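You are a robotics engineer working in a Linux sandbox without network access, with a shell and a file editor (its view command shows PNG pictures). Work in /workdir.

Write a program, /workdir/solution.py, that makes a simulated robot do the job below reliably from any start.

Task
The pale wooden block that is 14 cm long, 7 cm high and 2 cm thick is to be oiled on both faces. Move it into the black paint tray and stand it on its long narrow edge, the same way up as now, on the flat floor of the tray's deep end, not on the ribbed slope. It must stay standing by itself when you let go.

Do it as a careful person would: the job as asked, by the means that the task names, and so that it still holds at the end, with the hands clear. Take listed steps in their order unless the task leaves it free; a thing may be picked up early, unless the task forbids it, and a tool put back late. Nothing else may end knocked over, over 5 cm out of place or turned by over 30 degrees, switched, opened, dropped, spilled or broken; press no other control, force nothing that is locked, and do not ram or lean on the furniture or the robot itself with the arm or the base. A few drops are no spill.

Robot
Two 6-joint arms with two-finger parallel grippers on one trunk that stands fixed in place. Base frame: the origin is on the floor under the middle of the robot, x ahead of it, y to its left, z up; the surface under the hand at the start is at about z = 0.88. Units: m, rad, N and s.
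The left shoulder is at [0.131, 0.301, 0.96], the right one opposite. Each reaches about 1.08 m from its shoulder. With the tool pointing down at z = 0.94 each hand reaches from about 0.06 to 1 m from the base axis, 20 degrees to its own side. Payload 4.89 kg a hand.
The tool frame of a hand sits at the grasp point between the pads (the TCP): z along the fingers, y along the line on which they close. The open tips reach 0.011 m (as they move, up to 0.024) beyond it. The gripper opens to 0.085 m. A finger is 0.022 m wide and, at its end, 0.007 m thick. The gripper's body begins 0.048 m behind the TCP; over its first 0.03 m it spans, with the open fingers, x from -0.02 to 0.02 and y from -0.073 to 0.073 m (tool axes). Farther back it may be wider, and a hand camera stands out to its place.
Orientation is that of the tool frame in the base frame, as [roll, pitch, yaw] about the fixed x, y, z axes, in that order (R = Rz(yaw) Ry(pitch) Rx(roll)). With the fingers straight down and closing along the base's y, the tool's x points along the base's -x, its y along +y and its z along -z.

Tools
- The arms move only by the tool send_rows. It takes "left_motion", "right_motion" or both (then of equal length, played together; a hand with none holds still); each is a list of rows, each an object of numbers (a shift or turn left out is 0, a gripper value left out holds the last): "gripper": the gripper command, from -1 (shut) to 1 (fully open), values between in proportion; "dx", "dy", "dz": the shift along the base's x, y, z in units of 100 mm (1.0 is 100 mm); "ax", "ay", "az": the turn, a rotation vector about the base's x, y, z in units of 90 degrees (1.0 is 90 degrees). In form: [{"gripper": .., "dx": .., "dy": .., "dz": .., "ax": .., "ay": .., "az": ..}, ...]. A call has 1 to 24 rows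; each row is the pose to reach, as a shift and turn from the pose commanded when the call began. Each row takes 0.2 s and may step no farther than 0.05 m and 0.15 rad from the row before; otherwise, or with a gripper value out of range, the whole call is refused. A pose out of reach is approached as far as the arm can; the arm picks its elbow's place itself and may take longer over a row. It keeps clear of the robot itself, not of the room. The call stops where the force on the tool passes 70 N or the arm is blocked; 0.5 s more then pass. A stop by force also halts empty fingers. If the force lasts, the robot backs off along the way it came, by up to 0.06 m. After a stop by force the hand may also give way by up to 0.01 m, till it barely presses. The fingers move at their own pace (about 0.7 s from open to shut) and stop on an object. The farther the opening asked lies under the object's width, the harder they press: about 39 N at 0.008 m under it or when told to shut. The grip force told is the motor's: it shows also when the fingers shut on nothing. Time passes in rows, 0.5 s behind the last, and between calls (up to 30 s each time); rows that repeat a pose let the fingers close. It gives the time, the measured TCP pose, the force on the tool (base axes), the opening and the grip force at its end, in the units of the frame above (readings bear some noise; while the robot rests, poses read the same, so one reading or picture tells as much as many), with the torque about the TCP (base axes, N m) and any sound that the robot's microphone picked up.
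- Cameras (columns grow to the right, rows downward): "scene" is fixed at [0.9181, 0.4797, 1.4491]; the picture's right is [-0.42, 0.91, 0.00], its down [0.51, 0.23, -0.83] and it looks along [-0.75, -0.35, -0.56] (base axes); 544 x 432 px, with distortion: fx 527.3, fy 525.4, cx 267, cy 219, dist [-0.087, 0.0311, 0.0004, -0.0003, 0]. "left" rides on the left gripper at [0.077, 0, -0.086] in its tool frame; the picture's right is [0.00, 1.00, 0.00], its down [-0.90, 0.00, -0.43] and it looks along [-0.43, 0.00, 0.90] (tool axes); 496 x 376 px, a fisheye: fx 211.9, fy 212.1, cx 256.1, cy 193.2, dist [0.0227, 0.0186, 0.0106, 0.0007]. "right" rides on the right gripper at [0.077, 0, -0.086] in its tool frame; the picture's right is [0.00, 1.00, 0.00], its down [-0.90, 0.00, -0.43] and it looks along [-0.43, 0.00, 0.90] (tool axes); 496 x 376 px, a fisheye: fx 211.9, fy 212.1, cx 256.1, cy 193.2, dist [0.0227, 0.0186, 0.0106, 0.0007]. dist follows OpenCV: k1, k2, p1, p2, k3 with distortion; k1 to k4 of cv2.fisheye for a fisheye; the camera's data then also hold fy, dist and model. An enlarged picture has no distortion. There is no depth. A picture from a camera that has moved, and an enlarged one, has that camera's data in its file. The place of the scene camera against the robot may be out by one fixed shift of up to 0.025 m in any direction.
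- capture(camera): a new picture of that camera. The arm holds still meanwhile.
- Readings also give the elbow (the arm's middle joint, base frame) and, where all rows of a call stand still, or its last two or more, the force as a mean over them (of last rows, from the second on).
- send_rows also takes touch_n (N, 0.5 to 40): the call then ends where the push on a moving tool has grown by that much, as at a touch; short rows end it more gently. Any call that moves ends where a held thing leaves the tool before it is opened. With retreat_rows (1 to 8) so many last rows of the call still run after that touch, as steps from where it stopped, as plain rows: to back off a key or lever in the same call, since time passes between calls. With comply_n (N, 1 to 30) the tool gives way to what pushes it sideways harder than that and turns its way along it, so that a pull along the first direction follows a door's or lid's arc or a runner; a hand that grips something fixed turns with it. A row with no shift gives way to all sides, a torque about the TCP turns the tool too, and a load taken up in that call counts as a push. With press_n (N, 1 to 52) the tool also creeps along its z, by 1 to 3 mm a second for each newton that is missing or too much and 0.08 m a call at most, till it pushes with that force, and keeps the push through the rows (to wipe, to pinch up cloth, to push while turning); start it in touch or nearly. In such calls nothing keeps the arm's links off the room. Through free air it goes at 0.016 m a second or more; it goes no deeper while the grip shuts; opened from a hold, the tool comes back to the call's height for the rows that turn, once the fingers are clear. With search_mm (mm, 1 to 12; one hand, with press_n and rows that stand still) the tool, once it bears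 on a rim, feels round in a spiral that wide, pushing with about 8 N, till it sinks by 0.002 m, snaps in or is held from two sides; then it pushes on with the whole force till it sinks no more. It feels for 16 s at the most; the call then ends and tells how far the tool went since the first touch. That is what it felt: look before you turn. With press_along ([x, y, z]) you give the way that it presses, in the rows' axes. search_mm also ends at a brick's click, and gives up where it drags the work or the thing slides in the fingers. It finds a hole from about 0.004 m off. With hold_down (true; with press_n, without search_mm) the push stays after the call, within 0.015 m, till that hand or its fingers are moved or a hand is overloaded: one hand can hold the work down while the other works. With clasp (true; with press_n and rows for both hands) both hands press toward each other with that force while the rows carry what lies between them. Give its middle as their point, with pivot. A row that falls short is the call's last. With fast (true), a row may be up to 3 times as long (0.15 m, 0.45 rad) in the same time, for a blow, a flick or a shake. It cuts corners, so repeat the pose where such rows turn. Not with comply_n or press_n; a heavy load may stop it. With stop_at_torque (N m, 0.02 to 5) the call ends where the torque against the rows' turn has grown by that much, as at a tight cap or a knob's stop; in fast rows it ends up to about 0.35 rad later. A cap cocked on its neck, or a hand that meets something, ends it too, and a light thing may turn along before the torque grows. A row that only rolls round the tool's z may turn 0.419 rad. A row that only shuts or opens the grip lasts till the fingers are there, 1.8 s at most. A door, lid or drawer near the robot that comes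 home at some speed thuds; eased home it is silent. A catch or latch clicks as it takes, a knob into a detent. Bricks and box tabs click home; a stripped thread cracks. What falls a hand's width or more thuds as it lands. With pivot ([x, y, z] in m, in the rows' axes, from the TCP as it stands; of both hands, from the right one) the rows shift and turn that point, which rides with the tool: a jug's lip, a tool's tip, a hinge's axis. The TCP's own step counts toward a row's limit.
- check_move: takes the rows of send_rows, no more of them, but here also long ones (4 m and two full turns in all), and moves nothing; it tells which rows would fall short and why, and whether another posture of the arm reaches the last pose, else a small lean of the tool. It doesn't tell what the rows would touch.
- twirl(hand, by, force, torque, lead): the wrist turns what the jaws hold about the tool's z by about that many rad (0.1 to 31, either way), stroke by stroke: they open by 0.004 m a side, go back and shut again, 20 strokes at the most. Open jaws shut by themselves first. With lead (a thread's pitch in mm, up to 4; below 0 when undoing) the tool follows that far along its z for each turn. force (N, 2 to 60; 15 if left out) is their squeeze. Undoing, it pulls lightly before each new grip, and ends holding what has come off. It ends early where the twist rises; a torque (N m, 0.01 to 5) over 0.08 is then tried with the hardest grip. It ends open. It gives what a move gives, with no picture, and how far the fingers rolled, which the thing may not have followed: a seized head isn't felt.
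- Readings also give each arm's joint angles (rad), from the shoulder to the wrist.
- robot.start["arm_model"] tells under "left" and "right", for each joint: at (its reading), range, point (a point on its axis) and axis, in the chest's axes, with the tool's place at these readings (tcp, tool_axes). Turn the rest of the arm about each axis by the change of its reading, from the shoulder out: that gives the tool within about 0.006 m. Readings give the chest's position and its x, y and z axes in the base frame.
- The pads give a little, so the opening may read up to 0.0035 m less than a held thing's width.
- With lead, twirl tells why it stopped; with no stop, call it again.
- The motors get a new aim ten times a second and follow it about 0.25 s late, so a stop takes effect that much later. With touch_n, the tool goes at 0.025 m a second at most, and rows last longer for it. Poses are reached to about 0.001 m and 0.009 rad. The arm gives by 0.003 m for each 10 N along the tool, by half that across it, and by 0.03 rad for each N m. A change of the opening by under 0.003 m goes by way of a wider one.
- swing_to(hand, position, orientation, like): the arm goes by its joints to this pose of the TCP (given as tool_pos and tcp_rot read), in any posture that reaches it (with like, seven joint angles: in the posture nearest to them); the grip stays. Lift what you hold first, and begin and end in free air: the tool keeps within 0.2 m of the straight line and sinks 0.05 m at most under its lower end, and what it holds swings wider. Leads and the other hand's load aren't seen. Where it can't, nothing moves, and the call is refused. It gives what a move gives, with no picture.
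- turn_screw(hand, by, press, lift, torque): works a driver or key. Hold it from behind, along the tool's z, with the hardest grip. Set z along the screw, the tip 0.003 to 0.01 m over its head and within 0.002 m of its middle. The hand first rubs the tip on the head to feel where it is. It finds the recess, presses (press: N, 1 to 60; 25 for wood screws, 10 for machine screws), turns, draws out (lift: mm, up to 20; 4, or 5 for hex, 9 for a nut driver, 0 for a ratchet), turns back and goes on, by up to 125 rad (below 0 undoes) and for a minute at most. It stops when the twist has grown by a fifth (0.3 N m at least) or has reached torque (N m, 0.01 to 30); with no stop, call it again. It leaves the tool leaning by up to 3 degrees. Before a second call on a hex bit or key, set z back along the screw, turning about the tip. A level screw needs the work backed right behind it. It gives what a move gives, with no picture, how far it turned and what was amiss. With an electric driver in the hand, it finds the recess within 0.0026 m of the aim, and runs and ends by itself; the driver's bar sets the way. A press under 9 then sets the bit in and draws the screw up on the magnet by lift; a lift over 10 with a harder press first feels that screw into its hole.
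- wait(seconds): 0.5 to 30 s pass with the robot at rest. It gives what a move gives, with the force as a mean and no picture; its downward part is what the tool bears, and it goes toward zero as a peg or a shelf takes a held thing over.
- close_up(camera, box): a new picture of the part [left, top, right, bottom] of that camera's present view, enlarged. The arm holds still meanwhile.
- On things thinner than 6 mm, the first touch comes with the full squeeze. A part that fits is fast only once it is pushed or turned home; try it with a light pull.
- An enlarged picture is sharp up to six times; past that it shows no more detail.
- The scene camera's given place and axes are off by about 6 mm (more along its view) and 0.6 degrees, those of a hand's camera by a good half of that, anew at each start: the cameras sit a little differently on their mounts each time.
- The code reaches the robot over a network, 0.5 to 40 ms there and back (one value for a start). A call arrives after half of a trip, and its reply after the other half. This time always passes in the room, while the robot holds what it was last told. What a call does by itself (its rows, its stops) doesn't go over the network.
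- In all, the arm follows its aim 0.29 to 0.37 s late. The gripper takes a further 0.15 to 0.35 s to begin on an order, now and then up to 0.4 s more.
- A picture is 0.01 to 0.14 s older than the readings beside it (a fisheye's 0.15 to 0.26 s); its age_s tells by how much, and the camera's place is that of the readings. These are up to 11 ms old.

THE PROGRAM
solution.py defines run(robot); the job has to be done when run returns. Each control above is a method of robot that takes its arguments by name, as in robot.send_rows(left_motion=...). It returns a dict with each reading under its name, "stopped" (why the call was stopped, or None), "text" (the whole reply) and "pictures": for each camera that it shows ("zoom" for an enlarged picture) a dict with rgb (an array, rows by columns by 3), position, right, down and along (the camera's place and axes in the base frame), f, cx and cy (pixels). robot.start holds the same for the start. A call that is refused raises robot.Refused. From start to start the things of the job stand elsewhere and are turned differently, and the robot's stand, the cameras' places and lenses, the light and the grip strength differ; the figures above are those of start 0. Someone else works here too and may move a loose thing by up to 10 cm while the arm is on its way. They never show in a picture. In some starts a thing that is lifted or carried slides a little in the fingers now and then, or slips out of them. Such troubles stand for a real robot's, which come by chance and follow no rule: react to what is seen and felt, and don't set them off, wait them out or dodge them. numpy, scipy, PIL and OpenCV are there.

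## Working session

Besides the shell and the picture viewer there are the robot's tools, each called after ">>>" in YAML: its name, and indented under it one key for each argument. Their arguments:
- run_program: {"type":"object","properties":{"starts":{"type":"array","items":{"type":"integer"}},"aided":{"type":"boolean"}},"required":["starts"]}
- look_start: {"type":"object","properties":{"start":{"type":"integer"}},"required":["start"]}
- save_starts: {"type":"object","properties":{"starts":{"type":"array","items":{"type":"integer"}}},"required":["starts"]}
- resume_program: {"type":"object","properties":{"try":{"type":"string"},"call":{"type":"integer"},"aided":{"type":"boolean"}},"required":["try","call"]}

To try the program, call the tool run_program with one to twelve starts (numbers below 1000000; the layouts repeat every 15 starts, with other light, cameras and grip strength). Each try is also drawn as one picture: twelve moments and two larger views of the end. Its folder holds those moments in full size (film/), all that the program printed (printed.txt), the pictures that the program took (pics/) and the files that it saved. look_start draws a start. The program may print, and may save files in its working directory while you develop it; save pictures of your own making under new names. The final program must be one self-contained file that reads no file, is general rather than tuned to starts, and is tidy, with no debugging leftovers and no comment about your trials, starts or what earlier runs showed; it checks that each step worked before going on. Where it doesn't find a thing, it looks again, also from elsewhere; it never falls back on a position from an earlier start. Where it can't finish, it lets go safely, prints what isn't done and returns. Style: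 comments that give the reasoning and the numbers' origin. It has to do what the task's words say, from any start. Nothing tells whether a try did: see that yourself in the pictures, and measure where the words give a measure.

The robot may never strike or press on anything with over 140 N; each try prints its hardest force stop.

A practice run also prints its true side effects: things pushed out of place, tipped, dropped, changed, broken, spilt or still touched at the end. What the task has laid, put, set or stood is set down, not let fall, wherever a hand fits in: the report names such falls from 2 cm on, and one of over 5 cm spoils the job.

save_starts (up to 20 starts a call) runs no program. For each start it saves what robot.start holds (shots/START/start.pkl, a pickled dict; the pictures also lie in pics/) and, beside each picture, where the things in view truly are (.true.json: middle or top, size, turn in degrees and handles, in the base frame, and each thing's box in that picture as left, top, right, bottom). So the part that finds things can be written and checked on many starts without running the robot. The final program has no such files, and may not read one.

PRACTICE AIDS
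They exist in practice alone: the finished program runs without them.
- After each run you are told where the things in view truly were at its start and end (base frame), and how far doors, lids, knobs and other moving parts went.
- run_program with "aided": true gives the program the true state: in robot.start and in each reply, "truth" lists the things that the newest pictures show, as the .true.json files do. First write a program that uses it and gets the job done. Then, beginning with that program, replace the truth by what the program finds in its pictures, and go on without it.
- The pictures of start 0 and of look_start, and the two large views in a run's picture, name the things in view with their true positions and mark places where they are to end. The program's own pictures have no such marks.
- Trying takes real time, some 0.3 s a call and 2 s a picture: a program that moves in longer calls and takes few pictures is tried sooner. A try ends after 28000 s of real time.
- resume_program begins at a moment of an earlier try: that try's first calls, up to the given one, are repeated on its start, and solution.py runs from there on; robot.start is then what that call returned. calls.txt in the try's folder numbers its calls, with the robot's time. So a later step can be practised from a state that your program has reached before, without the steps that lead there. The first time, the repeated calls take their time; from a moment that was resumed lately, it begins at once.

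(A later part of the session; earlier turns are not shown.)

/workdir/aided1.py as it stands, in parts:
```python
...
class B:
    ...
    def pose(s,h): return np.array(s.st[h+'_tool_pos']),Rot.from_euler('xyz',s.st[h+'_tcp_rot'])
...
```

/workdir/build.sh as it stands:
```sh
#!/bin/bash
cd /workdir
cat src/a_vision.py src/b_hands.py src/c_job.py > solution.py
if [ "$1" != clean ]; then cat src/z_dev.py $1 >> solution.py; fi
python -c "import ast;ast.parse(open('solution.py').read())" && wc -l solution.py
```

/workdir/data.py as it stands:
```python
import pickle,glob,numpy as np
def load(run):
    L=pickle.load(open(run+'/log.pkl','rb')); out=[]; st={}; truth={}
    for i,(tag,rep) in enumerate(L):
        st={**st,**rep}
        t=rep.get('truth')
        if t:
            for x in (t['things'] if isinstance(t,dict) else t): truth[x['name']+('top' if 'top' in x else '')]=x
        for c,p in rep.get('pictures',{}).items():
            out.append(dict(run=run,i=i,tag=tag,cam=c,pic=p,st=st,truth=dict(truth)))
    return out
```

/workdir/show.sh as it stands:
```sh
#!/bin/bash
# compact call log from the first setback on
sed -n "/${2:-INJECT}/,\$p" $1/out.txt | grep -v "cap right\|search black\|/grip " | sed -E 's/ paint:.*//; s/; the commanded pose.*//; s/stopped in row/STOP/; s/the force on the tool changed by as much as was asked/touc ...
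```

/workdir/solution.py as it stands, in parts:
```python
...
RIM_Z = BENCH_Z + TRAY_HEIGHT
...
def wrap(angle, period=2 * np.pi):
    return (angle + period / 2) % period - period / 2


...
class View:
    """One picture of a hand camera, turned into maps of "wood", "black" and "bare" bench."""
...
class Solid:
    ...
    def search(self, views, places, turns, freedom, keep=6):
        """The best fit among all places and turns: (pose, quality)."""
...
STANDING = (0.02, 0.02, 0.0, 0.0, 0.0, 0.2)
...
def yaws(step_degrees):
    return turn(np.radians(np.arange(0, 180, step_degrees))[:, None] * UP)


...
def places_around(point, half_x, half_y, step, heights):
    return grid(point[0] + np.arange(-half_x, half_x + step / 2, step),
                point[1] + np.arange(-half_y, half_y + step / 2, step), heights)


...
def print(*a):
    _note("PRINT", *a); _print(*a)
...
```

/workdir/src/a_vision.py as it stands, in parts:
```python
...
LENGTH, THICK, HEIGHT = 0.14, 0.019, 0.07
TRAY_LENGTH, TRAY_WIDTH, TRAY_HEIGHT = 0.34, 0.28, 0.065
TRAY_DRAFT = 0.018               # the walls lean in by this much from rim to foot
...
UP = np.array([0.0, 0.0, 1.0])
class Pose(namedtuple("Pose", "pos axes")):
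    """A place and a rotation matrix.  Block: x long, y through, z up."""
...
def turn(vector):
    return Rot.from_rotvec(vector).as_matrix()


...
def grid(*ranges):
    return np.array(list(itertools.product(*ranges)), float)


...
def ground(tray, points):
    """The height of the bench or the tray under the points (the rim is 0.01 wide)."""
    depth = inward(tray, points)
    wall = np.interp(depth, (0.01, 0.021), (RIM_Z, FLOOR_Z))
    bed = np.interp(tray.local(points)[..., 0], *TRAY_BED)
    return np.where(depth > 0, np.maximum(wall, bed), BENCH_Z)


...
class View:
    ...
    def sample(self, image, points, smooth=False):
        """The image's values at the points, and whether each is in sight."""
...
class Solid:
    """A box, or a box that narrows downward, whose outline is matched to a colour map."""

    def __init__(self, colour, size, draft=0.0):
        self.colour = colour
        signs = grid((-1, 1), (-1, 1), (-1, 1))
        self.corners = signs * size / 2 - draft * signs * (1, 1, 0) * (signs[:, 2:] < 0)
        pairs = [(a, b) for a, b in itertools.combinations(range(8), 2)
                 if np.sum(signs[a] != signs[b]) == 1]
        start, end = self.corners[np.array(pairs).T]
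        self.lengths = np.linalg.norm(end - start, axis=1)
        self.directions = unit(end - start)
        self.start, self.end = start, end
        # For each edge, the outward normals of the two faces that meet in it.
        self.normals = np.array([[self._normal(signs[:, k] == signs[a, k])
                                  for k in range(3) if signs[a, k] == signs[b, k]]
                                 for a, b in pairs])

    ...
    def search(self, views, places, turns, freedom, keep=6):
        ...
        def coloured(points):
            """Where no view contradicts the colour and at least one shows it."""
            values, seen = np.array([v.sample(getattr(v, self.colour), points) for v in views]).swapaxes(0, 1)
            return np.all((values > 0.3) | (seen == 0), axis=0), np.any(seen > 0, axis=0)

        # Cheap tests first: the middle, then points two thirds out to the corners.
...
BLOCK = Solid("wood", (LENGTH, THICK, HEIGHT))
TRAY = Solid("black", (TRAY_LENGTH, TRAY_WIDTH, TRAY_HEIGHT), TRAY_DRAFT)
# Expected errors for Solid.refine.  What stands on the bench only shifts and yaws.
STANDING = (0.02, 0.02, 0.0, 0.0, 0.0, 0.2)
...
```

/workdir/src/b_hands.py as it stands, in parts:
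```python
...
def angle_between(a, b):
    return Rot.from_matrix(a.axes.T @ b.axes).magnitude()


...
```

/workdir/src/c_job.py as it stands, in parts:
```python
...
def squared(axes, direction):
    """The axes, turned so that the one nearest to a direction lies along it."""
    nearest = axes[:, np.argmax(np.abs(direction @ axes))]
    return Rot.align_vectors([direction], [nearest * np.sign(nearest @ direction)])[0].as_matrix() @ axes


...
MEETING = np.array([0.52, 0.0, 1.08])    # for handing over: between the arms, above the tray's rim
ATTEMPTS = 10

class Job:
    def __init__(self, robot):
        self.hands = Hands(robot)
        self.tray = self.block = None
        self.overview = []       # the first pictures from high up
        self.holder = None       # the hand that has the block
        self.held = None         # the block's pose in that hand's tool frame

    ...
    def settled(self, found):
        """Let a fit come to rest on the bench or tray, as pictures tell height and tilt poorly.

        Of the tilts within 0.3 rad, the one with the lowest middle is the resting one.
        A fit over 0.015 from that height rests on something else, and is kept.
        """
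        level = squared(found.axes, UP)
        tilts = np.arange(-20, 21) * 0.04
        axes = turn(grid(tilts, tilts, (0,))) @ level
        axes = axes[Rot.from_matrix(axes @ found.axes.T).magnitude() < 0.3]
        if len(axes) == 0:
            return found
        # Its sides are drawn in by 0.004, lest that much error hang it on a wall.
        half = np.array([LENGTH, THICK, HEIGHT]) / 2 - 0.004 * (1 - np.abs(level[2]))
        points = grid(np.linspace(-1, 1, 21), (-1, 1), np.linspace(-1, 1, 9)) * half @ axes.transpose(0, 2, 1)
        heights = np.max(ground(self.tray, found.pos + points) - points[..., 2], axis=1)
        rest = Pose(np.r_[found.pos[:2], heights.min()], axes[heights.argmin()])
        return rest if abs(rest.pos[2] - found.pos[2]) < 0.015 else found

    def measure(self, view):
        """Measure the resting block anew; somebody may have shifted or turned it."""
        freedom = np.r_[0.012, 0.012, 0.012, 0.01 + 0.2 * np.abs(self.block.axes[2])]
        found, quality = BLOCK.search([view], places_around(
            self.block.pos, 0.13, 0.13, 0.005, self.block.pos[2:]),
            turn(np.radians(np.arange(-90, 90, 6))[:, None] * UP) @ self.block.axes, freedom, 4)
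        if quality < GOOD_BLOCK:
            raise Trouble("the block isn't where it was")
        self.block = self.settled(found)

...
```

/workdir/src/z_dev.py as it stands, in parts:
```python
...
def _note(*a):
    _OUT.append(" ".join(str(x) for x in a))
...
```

```bash
cd /workdir && cp -r src src_v2 && python - <<'E'
import re
p='src/a_vision.py'; s=open(p).read()
s=s.replace('''    def __init__(self, colour, size, draft=0.0):
        self.colour = colour
''','''    def __init__(self, colour, size, draft=0.0, consent=1.0):
        self.colour = colour
        self.consent = consent   # share of the views that must show the colour at a point
''')
s=s.replace('''            """Where no view contradicts the colour and at least one shows it."""
            values, seen = np.array([v.sample(getattr(v, self.colour), points) for v in views]).swapaxes(0, 1)
            return np.all((values > 0.3) | (seen == 0), axis=0), np.any(seen > 0, axis=0)
''','''            """Whether the views that see each point agree on the colour, and whether any sees it."""
            values, seen = np.array([v.sample(getattr(v, self.colour), points) for v in views]).swapaxes(0, 1)
            return np.sum((values > 0.3) * seen, axis=0) >= self.consent * seen.sum(axis=0), seen.any(axis=0)
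''')
s=s.replace('''TRAY = Solid("black", (TRAY_LENGTH, TRAY_WIDTH, TRAY_HEIGHT), TRAY_DRAFT)
''','''# The block or an arm may cover part of the tray in one view of two.
TRAY = Solid("black", (TRAY_LENGTH, TRAY_WIDTH, TRAY_HEIGHT), TRAY_DRAFT, consent=0.5)
''')
open(p,'w').write(s)
p='src/c_job.py'; s=open(p).read()
old=s[s.index('        Of the tilts within 0.3 rad'):s.index('    def measure(')]
new='''        Of the tilts near the fit, the one with the lowest middle is the resting one.  If that
        is over 0.3 rad or 0.015 away, friction or something else props the block, and the fit is kept.
        """
        level = squared(found.axes, UP)
        tilts = np.arange(-33, 34) * 0.04
        axes = turn(grid(tilts, tilts, (0,))) @ level
        axes = axes[Rot.from_matrix(axes @ found.axes.T).magnitude() < 0.36]
        # Its sides are drawn in by 0.004, lest that much error hang it on a wall.
        half = np.array([LENGTH, THICK, HEIGHT]) / 2 - 0.004 * (1 - np.abs(level[2]))
        points = grid(np.linspace(-1, 1, 21), (-1, 1), np.linspace(-1, 1, 9)) * half @ axes.transpose(0, 2, 1)
        heights = np.max(ground(self.tray, found.pos + points) - points[..., 2], axis=1)
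        rest = Pose(np.r_[found.pos[:2], heights.min()], axes[heights.argmin()])
        return rest if angle_between(rest, found) < 0.3 and abs(rest.pos[2] - found.pos[2]) < 0.015 else found

'''
s=s.replace(old,new).replace("ATTEMPTS = 10","ATTEMPTS = 15")
open(p,'w').write(s)
E
cat t10.py; ./build.sh clean
```

```text
import sys,time,pickle,numpy as np
from data import load
exec(open('solution.py').read().split('# ---- development wrapper')[0])
class R: pass
for s in (120,121,125,126,127,128,129,130,131):
    L=pickle.load(open(f'runs/011_start{s}/log.pkl','rb')); r=R(); r.start=L[0][1]
    job=Job(r)
    D=[d for d in load(f'runs/011_start{s}') if d['tag']!='start' and d['cam']=='left']
    V=[]; cast=None
    for d in D:
        st=d['st']; v=View(d['pic'],Pose(np.array(st['left_tool_pos']),Rot.from_euler('xyz',st['left_tcp_rot']).as_matrix()),st['left_finger_gap'],cast); cast=v.cast; V.append(v)
    T=D[-1]['truth']; tr=T['paint tray']; B=T['maple offcut']
    job.tray=Pose(np.array(tr['centre']),turn(np.radians(tr['yaw'])*UP)); job.overview=V[:1]
    job.track_tray(V[-3:]); c=np.array(B['centre'])
    b,q=BLOCK.search(V[-3:],places_around(c,0.04,0.04,0.01,np.arange(0.89,0.975,0.01)),attitudes(),FREE,10)
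    job.block=job.settled(job.same_way_up(b))
    h,g,roomy=job.choose_grasp()
    print(s,'tray',np.round((job.tray.pos-tr['centre'])*1000),'blk',np.round((job.block.pos-c)*1000),round(np.degrees(tilt(b))),round(np.degrees(tilt(job.block))),B['tilt'],round(q,2),h,np.round(g.pose.pos,3),g.gap,g.width,round(clearance(job.tray,job.block@g.pose,g.gap),4))
1022 solution.py
```

```bash
cd /workdir && time python t10.py
```

```text
120 tray [-10.  -1.   0.] blk [-4. -1.  0.] 95 90 90 1.0 right [-0.04 -0.01  0.  ] 0.085 0.07 -0.008
121 tray [-1.  0.  0.] blk [ 2. -0. -5.] 152 28 28 1.0 right [0.    0.    0.007] 0.085 0.019 0.0386
125 tray [-1.  4.  0.] blk [-1.  4. -2.] 104 74 110 1.0 right [-0.04 -0.01  0.  ] 0.085 0.07 0.0032
126 tray [-3.  1.  0.] blk [-0.  1.  0.] 89 90 90 1.0 left [-0.04  0.01  0.  ] 0.085 0.07 -0.052
127 tray [-5.  2.  0.] blk [-3.  2. -0.] 80 85 86 1.0 right [0.04 0.01 0.  ] 0.085 0.07 0.0096
128 tray [-1. -1.  0.] blk [ 1. -2.  0.] 0 0 0 1.0 left [0.    0.    0.007] 0.045 0.019 0.0046
129 tray [-1.  1.  0.] blk [1. 2. 0.] 174 0 0 0.99 right [0.    0.    0.007] 0.085 0.019 0.0125
130 tray [-3. 15.  0.] blk [ 0. -2.  0.] 0 0 0 1.0 left [0.    0.    0.007] 0.085 0.019 0.031
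131 tray [-3. -3.  0.] blk [-1. -3.  0.] 84 90 90 0.97 left [-0.04  0.01  0.  ] 0.085 0.07 -0.008
real	0m55.316s
user	1m6.627s
sys	0m5.839s
```

```bash
cd /workdir && cat > t11.py <<'E'
# offline: tray search on every pair of consecutive pictures (one of each hand)
import sys,time,pickle,glob,numpy as np
from data import load
exec(open('solution.py').read().split('# ---- development wrapper')[0])
res=[]
for run in sorted(glob.glob('runs/009_*')+glob.glob('runs/012_*')+glob.glob('runs/013_*')):
    D=[d for d in load(run) if d['tag']!='start']
    cast={}; V=[]
    for d in D:
        st=d['st']; h=d['cam']
        v=View(d['pic'],Pose(np.array(st[h+'_tool_pos']),Rot.from_euler('xyz',st[h+'_tcp_rot']).as_matrix()),st[h+'_finger_gap'],cast.get(h)); cast[h]=v.cast; V.append(v)
    line=[]
    for k in range(len(D)-1):
        a,b=D[k],D[k+1]
        if b['i']==a['i']+1 and a['cam']!=b['cam']:
            tr=b['truth']['paint tray']; c=np.array(tr['centre'])
            t=time.time()
            if 'survey' in a['tag']:
                if 'find_tray' not in a['tag']: continue
                pl=places_around((0.55, 0), 0.35, 0.7, 0.012, [RIM_Z - TRAY_HEIGHT / 2])
            else:
                pl=places_around(c+(0.05,-0.04,0),0.132,0.132,0.012,[RIM_Z - TRAY_HEIGHT / 2])
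            f,q=TRAY.search(V[k:k+2],pl,yaws(6),STANDING,3)
            e=np.linalg.norm((f.pos-c)[:2])*1000; dy=np.degrees(wrap(f.yaw-np.radians(tr['yaw']),np.pi))
            line.append(f"{q:.2f}/{e:.0f}/{dy:.0f}"+(f"({time.time()-t:.1f}s)" if time.time()-t>1.5 else ""))
    print(run[5:],' '.join(line),flush=True)
E
time python t11.py
```

```text
009_start100 0.73/5/-0 0.73/5/-0 0.61/3/-0 0.78/7/1 0.60/4/-3
009_start101 0.87/6/0 0.77/7/-1 0.88/11/-1 0.86/6/-1
009_start102 0.70/5/-1 0.58/6/-0 0.59/15/1 0.65/13/-1
009_start103 0.86/3/0 0.72/8/-1 0.73/12/-3 0.81/6/-1
009_start104 0.83/0/0 0.75/6/0 0.82/11/0 0.76/7/-0
009_start105 0.76/6/-1 0.64/7/0 0.82/8/-0 0.75/8/-0
009_start106 0.83/0/-1 0.69/8/-3 0.73/21/-1 0.80/3/-1
009_start107 0.67/4/-2 0.65/6/1 0.76/4/-0 0.75/4/-0 0.85/4/-0
009_start108 0.83/1/-0 0.83/2/-0 0.81/1/-0 0.66/1/0 0.87/16/-1 0.74/1/0
009_start109 0.76/7/-1 0.65/2/-3 0.68/13/1 0.78/3/-1
009_start110 0.91/4/-0 0.86/3/-0 0.76/5/-0 0.88/4/-1
009_start111 0.81/3/0 0.62/4/0 0.71/12/-1 0.72/2/1
012_start135 0.80/4/0 0.73/4/-0 0.68/5/0 0.65/6/0 0.70/3/0
012_start137 0.85/11/-1 0.90/6/-0 0.71/5/-0 0.89/6/0
012_start141 0.82/4/0 0.79/4/1 0.56/13/-0 0.71/15/0 0.67/4/0
012_start146 0.94/4/-0 0.87/4/-0 0.60/10/-1 0.75/9/-0 0.69/9/-0
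013_start150 0.84/2/0 0.76/3/-0 0.73/2/0 0.74/2/0 0.76/2/0 0.64/5/0 0.80/6/0 0.73/4/1
013_start155 0.92/5/0 0.85/4/-0 0.67/3/1 0.66/3/0 0.82/3/0
013_start156 0.83/3/-0 0.82/3/-0 0.67/4/-0 0.64/3/-0 0.77/3/0
013_start157 0.87/4/-0 0.90/2/0 0.67/11/-2 0.68/9/-1 0.74/7/-2
013_start160 0.72/5/-0 0.74/5/-0 0.61/4/0 0.69/4/0 0.74/4/-0
013_start161 0.95/6/0 0.88/6/0 0.82/6/-0 0.81/10/0 0.91/6/0
013_start163 0.84/4/-0 0.87/3/0 0.57/9/1 0.70/12/0 0.69/4/-5
013_start164 0.84/3/-1 0.82/4/-0 0.60/12/-0 0.68/2/-0
real	0m45.749s
user	0m44.684s
sys	0m1.311s
```

```bash
cd /workdir && grep -l drag_clear runs/*/out.txt; grep -h "grasp " runs/012*/out.txt runs/013*/out.txt | awk '{for(i=1;i<=NF;i++) if($i=="room" && $(i+1)<0.002) print}' | cut -c1-220; cat dev_drop.py; grep -h INJECT runs/011*/out.txt | head -20
```

```text
runs/013_start155/out.txt
runs/013_start160/out.txt
      grasp left [0.04, 0.01, 0.0] gap 0.085 w 0.07 room -0.0209 block [0.4289, 0.0218, 0.8949] yaw -3.1 up [-0.06, -0.97, 0.25] local [-0.084, -0.011, -0.018]
      grasp left [-0.04, 0.01, 0.0] gap 0.085 w 0.07 room 0.0006 block [0.4286, 0.0221, 0.8935] yaw -3.6 up [-0.06, -1.0, -0.0] local [-0.085, -0.01, -0.019]
      grasp left [0.04, 0.01, 0.0] gap 0.085 w 0.07 room -0.0411 block [0.5699, -0.2062, 0.8935] yaw 3.6 up [0.06, -1.0, 0.0] local [-0.105, 0.05, -0.019]
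      grasp left [-0.04, 0.01, 0.0] gap 0.085 w 0.07 room -0.0013 block [0.6, -0.1839, 0.8935] yaw 1.4 up [0.03, -1.0, -0.0] local [-0.084, 0.019, -0.019]
      grasp left [-0.04, 0.01, 0.0] gap 0.085 w 0.07 room -0.052 block [0.4495, -0.2639, 0.8935] yaw -5.8 up [-0.1, -0.99, -0.0] local [-0.109, 0.003, -0.019]
      grasp left [-0.04, -0.01, 0.0] gap 0.085 w 0.07 room -0.0048 block [0.4518, -0.2346, 0.8935] yaw 176.8 up [-0.06, -1.0, 0.0] local [-0.079, 0.002, -0.019]

def _run(robot):
    job = Job(robot); job.find_things(); hands = job.hands
    job.pick_standing("left")
    try: job.place()
    except Dropped: pass
    p = hands.tool("left").pos
    hands.move({"left": shifted(hands.tool("left"), 0.1 * UP)}); hands.grip("left", OPEN)
    for dx, dy, z in ((0.0, 0.06, 1.15), (0.08, 0.0, 1.08), (-0.02, -0.08, 1.08)):
        job.travel("left", pointing(hands.within_reach("left", (p[0] + dx, p[1] + dy, z))))
        v = hands.look("left"); hands.look("right")
        if z < 1.1:
            t = _TRUTH["maple offcut"]; c = v.project(np.array(t["centre"]))
            robot.close_up(camera="left", box=[int(max(c[0] - 75, 0)), int(max(c[1] - 75, 0)), int(min(c[0] + 75, 495)), int(min(c[1] + 75, 375))])
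INJECT at [0.421 0.14  1.008] tray-local [-0.201 -0.021  0.096]
INJECT at [0.473 0.013 1.009] tray-local [-0.077  0.083  0.097]
INJECT at [ 0.565 -0.104  1.008] tray-local [0.001 0.051 0.096]
INJECT at [0.43  0.055 1.007] tray-local [-0.168  0.028  0.095]
INJECT at [ 0.467 -0.083  1.009] tray-local [-0.082  0.083  0.096]
INJECT at [0.481 0.037 1.01 ] tray-local [-0.149 -0.028  0.097]
INJECT at [ 0.396 -0.107  1.009] tray-local [-0.102  0.054  0.096]
INJECT at [0.52  0.121 1.008] tray-local [-0.169 -0.01   0.095]
```

```bash
cd /workdir && cat > dev_move.py <<'E'

# ---- development only: stand in for a moved thing by spoiling the estimate
_rng = np.random.default_rng()
def _jolt(pose, tag, deg=30):
    a = _rng.uniform(0, 2 * np.pi); d = _rng.uniform(0.04, 0.10); r = np.radians(_rng.uniform(-deg, deg))
    _note("INJECT", tag, round(d, 3), "dir", round(np.degrees(a)), "turn", round(np.degrees(r)))
    return Pose(pose.pos + d * np.array([np.cos(a), np.sin(a), 0]), turn(r * UP) @ pose.axes)
_when_b = _rng.integers(0, 3); _when_t = _rng.integers(0, 3)
_n = {"measure": 0, "tray": 0, "close": 0, "place": 0}
_ci = Job.close_in
def w(self):
    if _when_b == 0 and _n["close"] == 0: self.block = _jolt(self.block, "block before close_in")
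    r = _ci(self)
    if _when_b == 2 and _n["close"] == 0: self.block = _jolt(self.block, "block after last look")
    _n["close"] += 1
    return r
Job.close_in = w
_ps = Job.poised
def w(self, grasp, extra=0.0):
    if _when_b == 1 and extra == 0 and _n["measure"] == 0:
        _n["measure"] = 1; self.block = _jolt(self.block, "block between stages")
    return _ps(self, grasp, extra)
Job.poised = w
_pl = Job.place
def w(self):
    if _when_t == 0 and _n["place"] == 0:
        _n["place"] = 1; self.tray = _jolt(self.tray, "tray before carry", 15)
    _n["tray"] = 1
    return _pl(self)
Job.place = w
_tt = Job.track_tray
def w(self, views):
    r = _tt(self, views)
    if _when_t == 1 and _n["tray"] == 1 and _n["place"] == 0 and self.holder:
        _n["place"] = 1; old = self.tray; self.tray = _jolt(self.tray, "tray after first look", 15)
    return r
Job.track_tray = w
E
./build.sh dev_move.py
```

```text
1125 solution.py
```

>>> run_program:
  starts: [165,166,167,168,169,170,171,172]
  aided: true

```text
start 165: the program ran to its end; ended at 51 s after 38 calls; force stops 0; side effects: none; picture: runs/014_start165/film.png
truly, at the start (base frame, m): maple offcut middle [0.385, 0.424, 0.915], turned 165.0 degrees; paint tray top [0.439, 0.042, 0.884], turned -94.0 degrees; paint tray middle [0.432, -0.063, 0.912], turned -94.0 degrees; ear defenders middle [0.42, 0.65, 0.921], turned 90.0 degrees; maple end panel middle [0.72, 0.32, 0.889], turned 88.0 degrees; panel with scribe moulding middle [0.72, 0.62, 0.893], turned -179.0 degrees; cedar shim middle [0.9, 0.2, 0.884], turned 94.0 degrees; corner glue block middle [0.951, -0.12, 0.895], turned 95.0 degrees
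truly, at the end (base frame, m): maple offcut middle [0.436, 0.039, 0.919], turned 176.0 degrees; paint tray top [0.439, 0.042, 0.884], turned -94.0 degrees; paint tray middle [0.432, -0.063, 0.912], turned -94.0 degrees; hanging cleat middle [0.66, -0.5, 0.889], turned 87.0 degrees; drawer bottom screw 4 middle [0.61, -0.797, 0.975], slid to 0.0 (shut -0.001, open 0.019); maple end panel middle [0.72, 0.32, 0.889], turned 88.0 degrees
truly, parts that move: drawer bottom screw 4 slides from -1 (shut) to 19 (open) mm: 0 at the start, 0 to 0 on the way, 0 at the end
Done: the block stands on the floor of the tray's deep end.
TRUTH maple:[0.436, 0.039, 0.919],176.0,t0 paint:[0.432, -0.063, 0.912],-94.0,t0

start 166: the program ran to its end; ended at 50 s after 37 calls; force stops 0; side effects: none; picture: runs/014_start166/film.png
truly, at the start (base frame, m): maple offcut middle [0.51, 0.253, 0.915], turned 137.0 degrees; paint tray top [0.458, -0.077, 0.884], turned 9.0 degrees; paint tray middle [0.562, -0.061, 0.912], turned 9.0 degrees; maple end panel middle [0.72, 0.32, 0.889], turned 88.0 degrees; panel with scribe moulding middle [0.72, 0.62, 0.893], turned -179.0 degrees; ear defenders middle [0.42, 0.65, 0.921], turned 90.0 degrees; cedar shim middle [0.9, 0.2, 0.884], turned 94.0 degrees; corner glue block middle [0.9, -0.185, 0.895], turned 95.0 degrees; dowel 3 middle [0.827, -0.4, 0.93], slid to 0.0 (shut -0.001, open 0.015)
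truly, at the end (base frame, m): maple offcut middle [0.462, -0.083, 0.919], turned 98.0 degrees; paint tray top [0.458, -0.077, 0.884], turned 9.0 degrees; paint tray middle [0.562, -0.061, 0.912], turned 9.0 degrees; hanging cleat middle [0.66, -0.5, 0.889], turned 87.0 degrees; drawer bottom screw 4 middle [0.61, -0.797, 0.975], slid to 0.0 (shut -0.001, open 0.019); dowel 2 middle [0.83, -0.48, 0.93], slid to 0.0 (shut -0.001, open 0.015); dowel 1 middle [0.833, -0.56, 0.93], slid to 0.0 (shut -0.001, open 0.015); dowel 3 middle [0.827, -0.4, 0.93], slid to 0.0 (shut -0.001, open 0.015); dowelled rail middle [0.83, -0.48, 0.899], turned 92.0 degrees
truly, parts that move: dowel 3 slides from -1 (shut) to 15 (open) mm: 0 at the start, 0 to 0 on the way, 0 at the end; brad nailer safety tip slides from 0 (shut) to 6 (open) mm: -0 at the start, -0 to -0 on the way, -0 at the end; dowel 2 slides from -1 (shut) to 15 (open) mm: 0 at the start, 0 to 0 on the way, 0 at the end; drawer bottom screw 4 slides from -1 (shut) to 19 (open) mm: 0 at the start, 0 to 0 on the way, 0 at the end; dowel 1 slides from -1 (shut) to 15 (open) mm: 0 at the start, 0 to 0 on the way, 0 at the end
Done: the block stands on the floor of the tray's deep end.
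TRUTH maple:[0.462, -0.083, 0.919],98.0,t0 paint:[0.562, -0.061, 0.912],9.0,t0

start 167: the program ran to its end; ended at 69 s after 55 calls; force stops 0; side effects: none; picture: runs/014_start167/film.png
truly, at the start (base frame, m): maple offcut middle [0.404, 0.524, 0.915], turned -168.0 degrees; paint tray top [0.66, 0.022, 0.884], turned -101.0 degrees; paint tray middle [0.64, -0.082, 0.912], turned -101.0 degrees; ear defenders middle [0.42, 0.7, 0.921], turned 90.0 degrees; maple end panel middle [0.72, 0.37, 0.889], turned 88.0 degrees; brad nailer safety tip middle [0.968, 0.152, 1.084], slid to -0.0 (shut 0.0, open 0.006); cedar shim middle [0.9, 0.25, 0.884], turned 94.0 degrees
truly, at the end (base frame, m): maple offcut middle [0.658, 0.019, 0.919], turned 169.0 degrees; paint tray top [0.66, 0.022, 0.884], turned -101.0 degrees; paint tray middle [0.64, -0.082, 0.912], turned -101.0 degrees; hanging cleat middle [0.66, -0.45, 0.889], turned 87.0 degrees; drawer bottom screw 4 middle [0.61, -0.747, 0.975], slid to 0.0 (shut -0.001, open 0.019); brad nailer safety tip middle [0.968, 0.152, 1.084], slid to -0.0 (shut 0.0, open 0.006); corner glue block middle [0.947, -0.07, 0.895], turned 95.0 degrees; dowel 1 middle [0.833, -0.51, 0.93], slid to 0.0 (shut -0.001, open 0.015); dowel 2 middle [0.83, -0.43, 0.93], slid to 0.0 (shut -0.001, open 0.015); cedar shim middle [0.9, 0.25, 0.884], turned 94.0 degrees; dowel 3 middle [0.827, -0.35, 0.93], slid to 0.0 (shut -0.001, open 0.015); dowelled rail middle [0.83, -0.43, 0.899], turned 92.0 degrees; maple end panel middle [0.72, 0.37, 0.889], turned 88.0 degrees; brad nailer trigger middle [1.035, 0.164, 1.034], slid to -0.0 (shut 0.0, open 0.008); battery charger cord middle [1.053, -0.122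, 0.931]; spring clamp middle [0.431, -0.77, 0.892], turned 160.0 degrees
truly, parts that move: brad nailer safety tip slides from 0 (shut) to 6 (open) mm: -0 at the start, -0 to -0 on the way, -0 at the end; dowel 3 slides from -1 (shut) to 15 (open) mm: 0 at the start, 0 to 0 on the way, 0 at the end; drawer bottom screw 4 slides from -1 (shut) to 19 (open) mm: 0 at the start, 0 to 0 on the way, 0 at the end; dowel 1 slides from -1 (shut) to 15 (open) mm: 0 at the start, 0 to 0 on the way, 0 at the end; dowel 2 slides from -1 (shut) to 15 (open) mm: 0 at the start, 0 to 0 on the way, 0 at the end; brad nailer trigger slides from 0 (shut) to 8 (open) mm: -0 at the start, -0 to -0 on the way, -0 at the end
Setback: the fingers met something on the way down.
Done: the block stands on the floor of the tray's deep end.
TRUTH maple:[0.658, 0.019, 0.919],169.0,t0 paint:[0.64, -0.082, 0.912],-101.0,t0

start 168: the program ran to its end; ended at 88 s after 68 calls; force stops 0; side effects: none; picture: runs/014_start168/film.png
truly, at the start (base frame, m): maple offcut middle [0.544, 0.23, 0.915], turned -35.0 degrees; paint tray top [0.684, -0.08, 0.884], turned -176.0 degrees; maple end panel middle [0.77, 0.32, 0.889], turned 88.0 degrees; paint tray middle [0.579, -0.087, 0.912], turned -176.0 degrees; ear defenders middle [0.47, 0.65, 0.921], turned 90.0 degrees; panel with scribe moulding middle [0.77, 0.62, 0.893], turned -179.0 degrees; hanging cleat middle [0.71, -0.5, 0.889], turned 87.0 degrees; dowelled rail middle [0.88, -0.48, 0.899], turned 92.0 degrees; corner glue block middle [0.95, -0.066, 0.895], turned 95.0 degrees; cedar shim middle [0.95, 0.2, 0.884], turned 94.0 degrees
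truly, at the end (base frame, m): maple offcut middle [0.675, -0.074, 0.919], turned -87.0 degrees; paint tray top [0.684, -0.08, 0.884], turned -176.0 degrees; paint tray middle [0.579, -0.087, 0.912], turned -176.0 degrees; corner glue block middle [0.95, -0.066, 0.895], turned 95.0 degrees; maple end panel middle [0.77, 0.32, 0.889], turned 88.0 degrees; brad nailer safety tip middle [1.018, 0.102, 1.084], slid to -0.0 (shut 0.0, open 0.006); cedar shim middle [0.95, 0.2, 0.884], turned 94.0 degrees; ear defenders middle [0.47, 0.65, 0.921], turned 90.0 degrees
truly, parts that move: drawer bottom screw 4 slides from -1 (shut) to 19 (open) mm: 0 at the start, 0 to 0 on the way, 0 at the end; dowel 2 slides from -1 (shut) to 15 (open) mm: 0 at the start, 0 to 0 on the way, 0 at the end; dowel 1 slides from -1 (shut) to 15 (open) mm: 0 at the start, 0 to 0 on the way, 0 at the end; dowel 3 slides from -1 (shut) to 15 (open) mm: 0 at the start, 0 to 0 on the way, 0 at the end; brad nailer safety tip slides from 0 (shut) to 6 (open) mm: -0 at the start, -0 to -0 on the way, -0 at the end
Setback: the block isn't seen standing in the deep end.
Done: the block stands on the floor of the tray's deep end.
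TRUTH maple:[0.675, -0.074, 0.919],-87.0,t0 paint:[0.579, -0.087, 0.912],-176.0,t0

start 169: the program ran to its end; ended at 50 s after 39 calls; force stops 0; side effects: none; picture: runs/014_start169/film.png
truly, at the start (base frame, m): maple offcut middle [0.439, 0.2, 0.915], turned 109.0 degrees; paint tray top [0.381, -0.048, 0.884], turned -11.0 degrees; maple end panel middle [0.72, 0.32, 0.889], turned 88.0 degrees; paint tray middle [0.484, -0.069, 0.912], turned -11.0 degrees; panel with scribe moulding middle [0.72, 0.62, 0.893], turned -179.0 degrees; ear defenders middle [0.42, 0.65, 0.921], turned 90.0 degrees; cedar shim middle [0.9, 0.2, 0.884], turned 94.0 degrees; orbital sander switch middle [1.034, 0.424, 0.974], turned to -0.0 degrees (shut 0.0, open 50.0); orbital sander middle [1.049, 0.383, 0.96], turned 110.0 degrees
truly, at the end (base frame, m): maple offcut middle [0.381, -0.054, 0.919], turned 78.0 degrees; paint tray top [0.381, -0.048, 0.884], turned -11.0 degrees; paint tray middle [0.484, -0.069, 0.912], turned -11.0 degrees; hanging cleat middle [0.66, -0.5, 0.889], turned 87.0 degrees; drawer bottom screw 4 middle [0.61, -0.797, 0.975], slid to 0.0 (shut -0.001, open 0.019); dowel 2 middle [0.83, -0.48, 0.93], slid to 0.0 (shut -0.001, open 0.015); dowel 3 middle [0.827, -0.4, 0.93], slid to 0.0 (shut -0.001, open 0.015); dowel 1 middle [0.833, -0.56, 0.93], slid to 0.0 (shut -0.001, open 0.015)
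truly, parts that move: orbital sander switch turns from 0 (shut) to 50 (open) degrees: -0 at the start, -0 to -0 on the way, -0 at the end; drawer bottom screw 4 slides from -1 (shut) to 19 (open) mm: 0 at the start, 0 to 0 on the way, 0 at the end; dowel 2 slides from -1 (shut) to 15 (open) mm: 0 at the start, 0 to 0 on the way, 0 at the end; dowel 3 slides from -1 (shut) to 15 (open) mm: 0 at the start, 0 to 0 on the way, 0 at the end; dowel 1 slides from -1 (shut) to 15 (open) mm: 0 at the start, 0 to 0 on the way, 0 at the end
Done: the block stands on the floor of the tray's deep end.
TRUTH maple:[0.381, -0.054, 0.919],78.0,t0 paint:[0.484, -0.069, 0.912],-11.0,t0

start 170: the program ran to its end; ended at 233 s after 107 calls; force stops 0; side effects: none; picture: runs/014_start170/film.png
truly, at the start (base frame, m): maple offcut middle [0.374, 0.242, 0.915], turned -9.0 degrees; paint tray top [0.619, -0.21, 0.884], turned 92.0 degrees; dowel 3 middle [0.777, -0.45, 0.93], slid to 0.0 (shut -0.001, open 0.015); paint tray middle [0.616, -0.105, 0.912], turned 92.0 degrees; maple end panel middle [0.67, 0.27, 0.889], turned 88.0 degrees; corner glue block middle [0.85, -0.225, 0.895], turned 95.0 degrees; dowel 2 middle [0.78, -0.53, 0.93], slid to 0.0 (shut -0.001, open 0.015); hanging cleat middle [0.61, -0.55, 0.889], turned 87.0 degrees; dowelled rail middle [0.78, -0.53, 0.899], turned 92.0 degrees; cedar shim middle [0.85, 0.15, 0.884], turned 94.0 degrees; dowel 1 middle [0.783, -0.61, 0.93], slid to 0.0 (shut -0.001, open 0.015); battery charger cord middle [1.003, -0.222, 0.931]; battery pack middle [1.04, -0.4, 0.954], turned -90.0 degrees; panel with scribe moulding middle [0.67, 0.57, 0.893], turned -179.0 degrees; battery charger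 middle [1.04, -0.43, 0.905], turned -90.0 degrees
truly, at the end (base frame, m): maple offcut middle [0.61, -0.209, 0.919], turned 1.0 degrees; paint tray middle [0.616, -0.105, 0.912], turned 92.0 degrees; corner glue block middle [0.85, -0.225, 0.895], turned 95.0 degrees; dowel 3 middle [0.777, -0.45, 0.93], slid to 0.0 (shut -0.001, open 0.015); drawer bottom screw 4 middle [0.56, -0.847, 0.975], slid to 0.0 (shut -0.001, open 0.019); hanging cleat middle [0.61, -0.55, 0.889], turned 87.0 degrees; dowel 1 middle [0.783, -0.61, 0.93], slid to 0.0 (shut -0.001, open 0.015); dowel 2 middle [0.78, -0.53, 0.93], slid to 0.0 (shut -0.001, open 0.015); drawer bottom screw 3 middle [0.765, -0.833, 0.975], slid to 0.0 (shut -0.001, open 0.019); dowelled rail middle [0.78, -0.53, 0.899], turned 92.0 degrees; battery charger cord middle [1.003, -0.222, 0.931]; flat carpenter pencil middle [0.85, -0.73, 0.883], turned 160.0 degrees; upturned drawer box middle [0.67, -0.95, 0.924], turned 94.0 degrees; cordless driver chuck middle [0.926, -0.878, 1.084], turned to -0.0 degrees (shut 0.0, open 360.0); cedar shim middle [0.85, 0.15, 0.884], turned 94.0 degrees; glue gun trigger middle [0.994, -0.687, 1.034], slid to -0.0 (shut 0.0, open 0.008)
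truly, parts that move: dowel 3 slides from -1 (shut) to 15 (open) mm: 0 at the start, 0 to 0 on the way, 0 at the end; dowel 2 slides from -1 (shut) to 15 (open) mm: 0 at the start, 0 to 0 on the way, 0 at the end; dowel 1 slides from -1 (shut) to 15 (open) mm: 0 at the start, 0 to 0 on the way, 0 at the end; brad nailer safety tip slides from 0 (shut) to 6 (open) mm: -0 at the start, -0 to -0 on the way, -0 at the end; brad nailer trigger slides from 0 (shut) to 8 (open) mm: -0 at the start, -0 to -0 on the way, -0 at the end; orbital sander switch turns from 0 (shut) to 50 (open) degrees: -0 at the start, -0 to -0 on the way, -0 at the end; bench vise jaw slides from 0 (shut) to 32 (open) mm: 0 at the start, 0 to 0 on the way, 0 at the end; bench vise handle turns from 0 (shut) to 1440 (open) degrees: 0 at the start, 0 to 0 on the way, 0 at the end
Setback: the block slipped out of the fingers.
Setback: the hands met as the block was handed over.
Done: the block stands on the floor of the tray's deep end.
TRUTH maple:[0.61, -0.209, 0.919],1.0,t0 paint:[0.616, -0.105, 0.912],92.0,t0

start 171: the program ran to its end; ended at 54 s after 43 calls; force stops 0; side effects: none; picture: runs/014_start171/film.png
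truly, at the start (base frame, m): maple offcut middle [0.414, 0.326, 0.915], turned -163.0 degrees; paint tray top [0.433, -0.013, 0.884], turned -65.0 degrees; dowel 3 middle [0.827, -0.4, 0.93], slid to 0.0 (shut -0.001, open 0.015); ear defenders middle [0.42, 0.65, 0.921], turned 90.0 degrees; hanging cleat middle [0.66, -0.5, 0.889], turned 87.0 degrees; paint tray middle [0.477, -0.109, 0.912], turned -65.0 degrees; dowel 2 middle [0.83, -0.48, 0.93], slid to 0.0 (shut -0.001, open 0.015); dowelled rail middle [0.83, -0.48, 0.899], turned 92.0 degrees; corner glue block middle [0.9, -0.177, 0.895], turned 95.0 degrees; dowel 1 middle [0.833, -0.56, 0.93], slid to 0.0 (shut -0.001, open 0.015); panel with scribe moulding middle [0.72, 0.62, 0.893], turned -179.0 degrees; maple end panel middle [0.72, 0.32, 0.889], turned 88.0 degrees
truly, at the end (base frame, m): maple offcut middle [0.424, -0.022, 0.919], turned -155.0 degrees; paint tray top [0.433, -0.013, 0.884], turned -65.0 degrees; paint tray middle [0.477, -0.109, 0.912], turned -65.0 degrees; hanging cleat middle [0.66, -0.5, 0.889], turned 87.0 degrees; drawer bottom screw 4 middle [0.61, -0.797, 0.975], slid to 0.0 (shut -0.001, open 0.019); spring clamp middle [0.431, -0.82, 0.892], turned 160.0 degrees; dowel 1 middle [0.833, -0.56, 0.93], slid to 0.0 (shut -0.001, open 0.015); dowel 2 middle [0.83, -0.48, 0.93], slid to 0.0 (shut -0.001, open 0.015)
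truly, parts that move: dowel 3 slides from -1 (shut) to 15 (open) mm: 0 at the start, 0 to 0 on the way, 0 at the end; dowel 2 slides from -1 (shut) to 15 (open) mm: 0 at the start, 0 to 0 on the way, 0 at the end; dowel 1 slides from -1 (shut) to 15 (open) mm: 0 at the start, 0 to 0 on the way, 0 at the end; drawer bottom screw 4 slides from -1 (shut) to 19 (open) mm: 0 at the start, 0 to 0 on the way, 0 at the end
Done: the block stands on the floor of the tray's deep end.
TRUTH maple:[0.424, -0.022, 0.919],-155.0,t0 paint:[0.477, -0.109, 0.912],-65.0,t0

start 172: the program ran to its end; ended at 157 s after 91 calls; force stops 0; side effects: none; picture: runs/014_start172/film.png
truly, at the start (base frame, m): maple offcut middle [0.372, 0.252, 0.915], turned -29.0 degrees; paint tray top [0.49, -0.167, 0.884], turned 30.0 degrees; maple end panel middle [0.72, 0.32, 0.889], turned 88.0 degrees; paint tray middle [0.582, -0.115, 0.912], turned 30.0 degrees; dowel 3 middle [0.827, -0.4, 0.93], slid to 0.0 (shut -0.001, open 0.015); hanging cleat middle [0.66, -0.5, 0.889], turned 87.0 degrees; corner glue block middle [0.855, -0.12, 0.895], turned 95.0 degrees; dowelled rail middle [0.83, -0.48, 0.899], turned 92.0 degrees; panel with scribe moulding middle [0.72, 0.62, 0.893], turned -179.0 degrees; cedar shim middle [0.9, 0.2, 0.884], turned 94.0 degrees; dowel 1 middle [0.833, -0.56, 0.93], slid to 0.0 (shut -0.001, open 0.015); orbital sander switch middle [1.034, 0.424, 0.974], turned to -0.0 degrees (shut 0.0, open 50.0); brad nailer safety tip middle [0.968, 0.102, 1.084], slid to -0.0 (shut 0.0, open 0.006); ear defenders middle [0.42, 0.65, 0.921], turned 90.0 degrees; orbital sander middle [1.049, 0.383, 0.96], turned 110.0 degrees; orbital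 sander pad middle [1.05, 0.38, 0.89], turned to -0.0 degrees (shut 0.0, open 360.0)
truly, at the end (base frame, m): maple offcut middle [0.492, -0.165, 0.919], turned -61.0 degrees; paint tray top [0.49, -0.167, 0.884], turned 30.0 degrees; paint tray middle [0.582, -0.115, 0.912], turned 30.0 degrees; maple end panel middle [0.72, 0.32, 0.889], turned 88.0 degrees; hanging cleat middle [0.66, -0.5, 0.889], turned 87.0 degrees; corner glue block middle [0.855, -0.12, 0.895], turned 95.0 degrees
truly, parts that move: dowel 3 slides from -1 (shut) to 15 (open) mm: 0 at the start, 0 to 0 on the way, 0 at the end; dowel 1 slides from -1 (shut) to 15 (open) mm: 0 at the start, 0 to 0 on the way, 0 at the end; orbital sander switch turns from 0 (shut) to 50 (open) degrees: -0 at the start, -0 to -0 on the way, -0 at the end; brad nailer safety tip slides from 0 (shut) to 6 (open) mm: -0 at the start, -0 to -0 on the way, -0 at the end; orbital sander pad turns from 0 (shut) to 360 (open) degrees: -0 at the start, -0 to -0 on the way, -0 at the end; drawer bottom screw 4 slides from -1 (shut) to 19 (open) mm: 0 at the start, 0 to 0 on the way, 0 at the end; dowel 2 slides from -1 (shut) to 15 (open) mm: 0 at the start, 0 to 0 on the way, 0 at the end; drawer bottom screw 3 slides from -1 (shut) to 19 (open) mm: 0 at the start, 0 to 0 on the way, 0 at the end
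Setback: the block slipped out of the fingers.
Setback: the fingers didn't close on the block.
Done: the block stands on the floor of the tray's deep end.
TRUTH maple:[0.492, -0.165, 0.919],-61.0,t0 paint:[0.582, -0.115, 0.912],30.0,t0
```

```bash
cd /workdir && grep -h INJECT runs/014*/out.txt; echo; ./show.sh runs/014_start168 "INJECT tray" | head -24; grep "search black" runs/014_start168/out.txt
```

```text
INJECT block between stages 0.067 dir 112 turn -26
INJECT block between stages 0.074 dir 245 turn -10
INJECT block after last look 0.046 dir 318 turn -13
INJECT tray before carry 0.083 dir 359 turn 10
INJECT block after last look 0.063 dir 306 turn -2
INJECT tray after first look 0.064 dir 187 turn 2
INJECT block before close_in 0.093 dir 300 turn 2
INJECT block between stages 0.058 dir 348 turn -3
INJECT tray before carry 0.057 dir 186 turn -7
INJECT block before close_in 0.075 dir 168 turn 16
INJECT tray before carry 0.065 dir 167 turn 10
INJECT block before close_in 0.072 dir 221 turn -8

INJECT tray after first look 0.064 dir 187 turn 2
28 38.2 place/travel l[0.619, -0.132, 1.014] F[0.6, -0.5, -1.7] g0.019 
29   cap left maple:[0.614, -0.073, 1.005],-85.0,t1
      held [0.043, -0.0, 0.009] up [-0.018, 0.0, -1.0] block [0.615, -0.088, 1.005] yaw 94.5 up [0.0, -0.0, 1.0]
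31 40.7 place/travel l[0.681, -0.128, 1.015] F[0.6, -0.2, -1.6] g0.019 
32   cap left maple:[0.677, -0.069, 1.005],-86.0,t1
      held [0.043, -0.0, 0.008] up [-0.015, 0.0, -1.0] block [0.678, -0.084, 1.005] yaw 93.5 up [0.0, 0.0, 1.0]
34 45.2 place l[0.68, -0.131, 0.946] F[-0.4, -0.3, -1.2] g0.019
35   cap left maple:[0.678, -0.072, 0.936],-88.0,t2
      held [0.043, -0.0, 0.008] up [-0.008, 0.0, -1.0] block [0.678, -0.087, 0.937] yaw 92.0 up [-0.01, 0.01, 1.0]
37 48.3 place/set_down l[0.679, -0.132, 0.928] F[0.3, 1.0, 1.2] g0.019 STOP 11 (left hand): touch
38   cap left maple:[0.678, -0.073, 0.919],-88.0,t0
      held [0.043, -0.0, 0.007] up [-0.007, 0.0, -1.0] block [0.678, -0.088, 0.920] yaw 91.7 up [-0.0, -0.0, 1.0]
40 52.6 place/set_down/withdraw l[0.679, -0.132, 1.048] F[-0.5, -0.1, -0.9] g0.039
42   cap left maple:[0.678, -0.073, 0.919],-88.0,t0
PRINT Setback: the block isn't seen standing in the deep end.
44 59.4 inspect/travel l[0.577, 0.400, 1.201] F[-0.3, 0.0, -0.3] g0.084 
46 61.5 inspect/travel l[0.577, 0.335, 1.198] F[0.5, -0.4, -0.5] g0.084 
      search wood [0.673, -0.069, 0.917] yaw 91.7 up [0.0, 0.0, 1.0] q 1.0 0.1s
      grasp right [0.0, 0.0, 0.007] gap 0.045 w 0.019 room 0.021 block [0.673, -0.069, 0.919] yaw 91.7 up [0.0, 0.0, 1.0] local [-0.102, -0.007, 0.006]
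48 66.0 pick/close_in/travel l[0.572, 0.349, 1.200] F[1.2, 0.0, 0.0] g0.084 
      search wood [0.675, -0.076, 0.920] yaw 91.6 up [-0.0, 0.01, 1.0] q 1.0 0.0s
50 67.8 pick/close_in/travel l[0.571, 0.343, 1.199] F[0.3, 0.2, 0.1] g0.084 
      search wood [0.675, -0.076, 0.917] yaw 91.6 up [0.0, 0.01, 1.0] q 1.0 0.1s
      search black [0.5723, -0.0825, 0.9125] yaw 3.8 up [0.0, 0.0, 1.0] q 0.95 0.9s
      search black [0.5737, -0.0821, 0.9125] yaw 3.4 up [0.0, 0.0, 1.0] q 0.85 0.4s
      search black [0.5767, -0.0887, 0.9125] yaw 3.0 up [0.0, 0.0, 1.0] q 0.72 0.3s
      search black [0.5755, -0.0905, 0.9125] yaw 3.2 up [0.0, 0.0, 1.0] q 0.69 0.3s
      search black [0.5763, -0.0912, 0.9125] yaw -178.1 up [0.0, 0.0, 1.0] q 0.74 0.3s
      search black [0.5773, -0.0937, 0.9125] yaw -177.8 up [0.0, 0.0, 1.0] q 0.83 0.2s
      search black [0.577, -0.0847, 0.9125] yaw 3.6 up [0.0, 0.0, 1.0] q 0.77 0.3s
      search black [0.5721, -0.0831, 0.9125] yaw 3.6 up [0.0, 0.0, 1.0] q 1.0 0.2s
      search black [0.5777, -0.0979, 0.9125] yaw 3.8 up [0.0, 0.0, 1.0] q 0.67 0.3s
      search black [0.5773, -0.0904, 0.9125] yaw 3.8 up [0.0, 0.0, 1.0] q 0.72 0.3s
```

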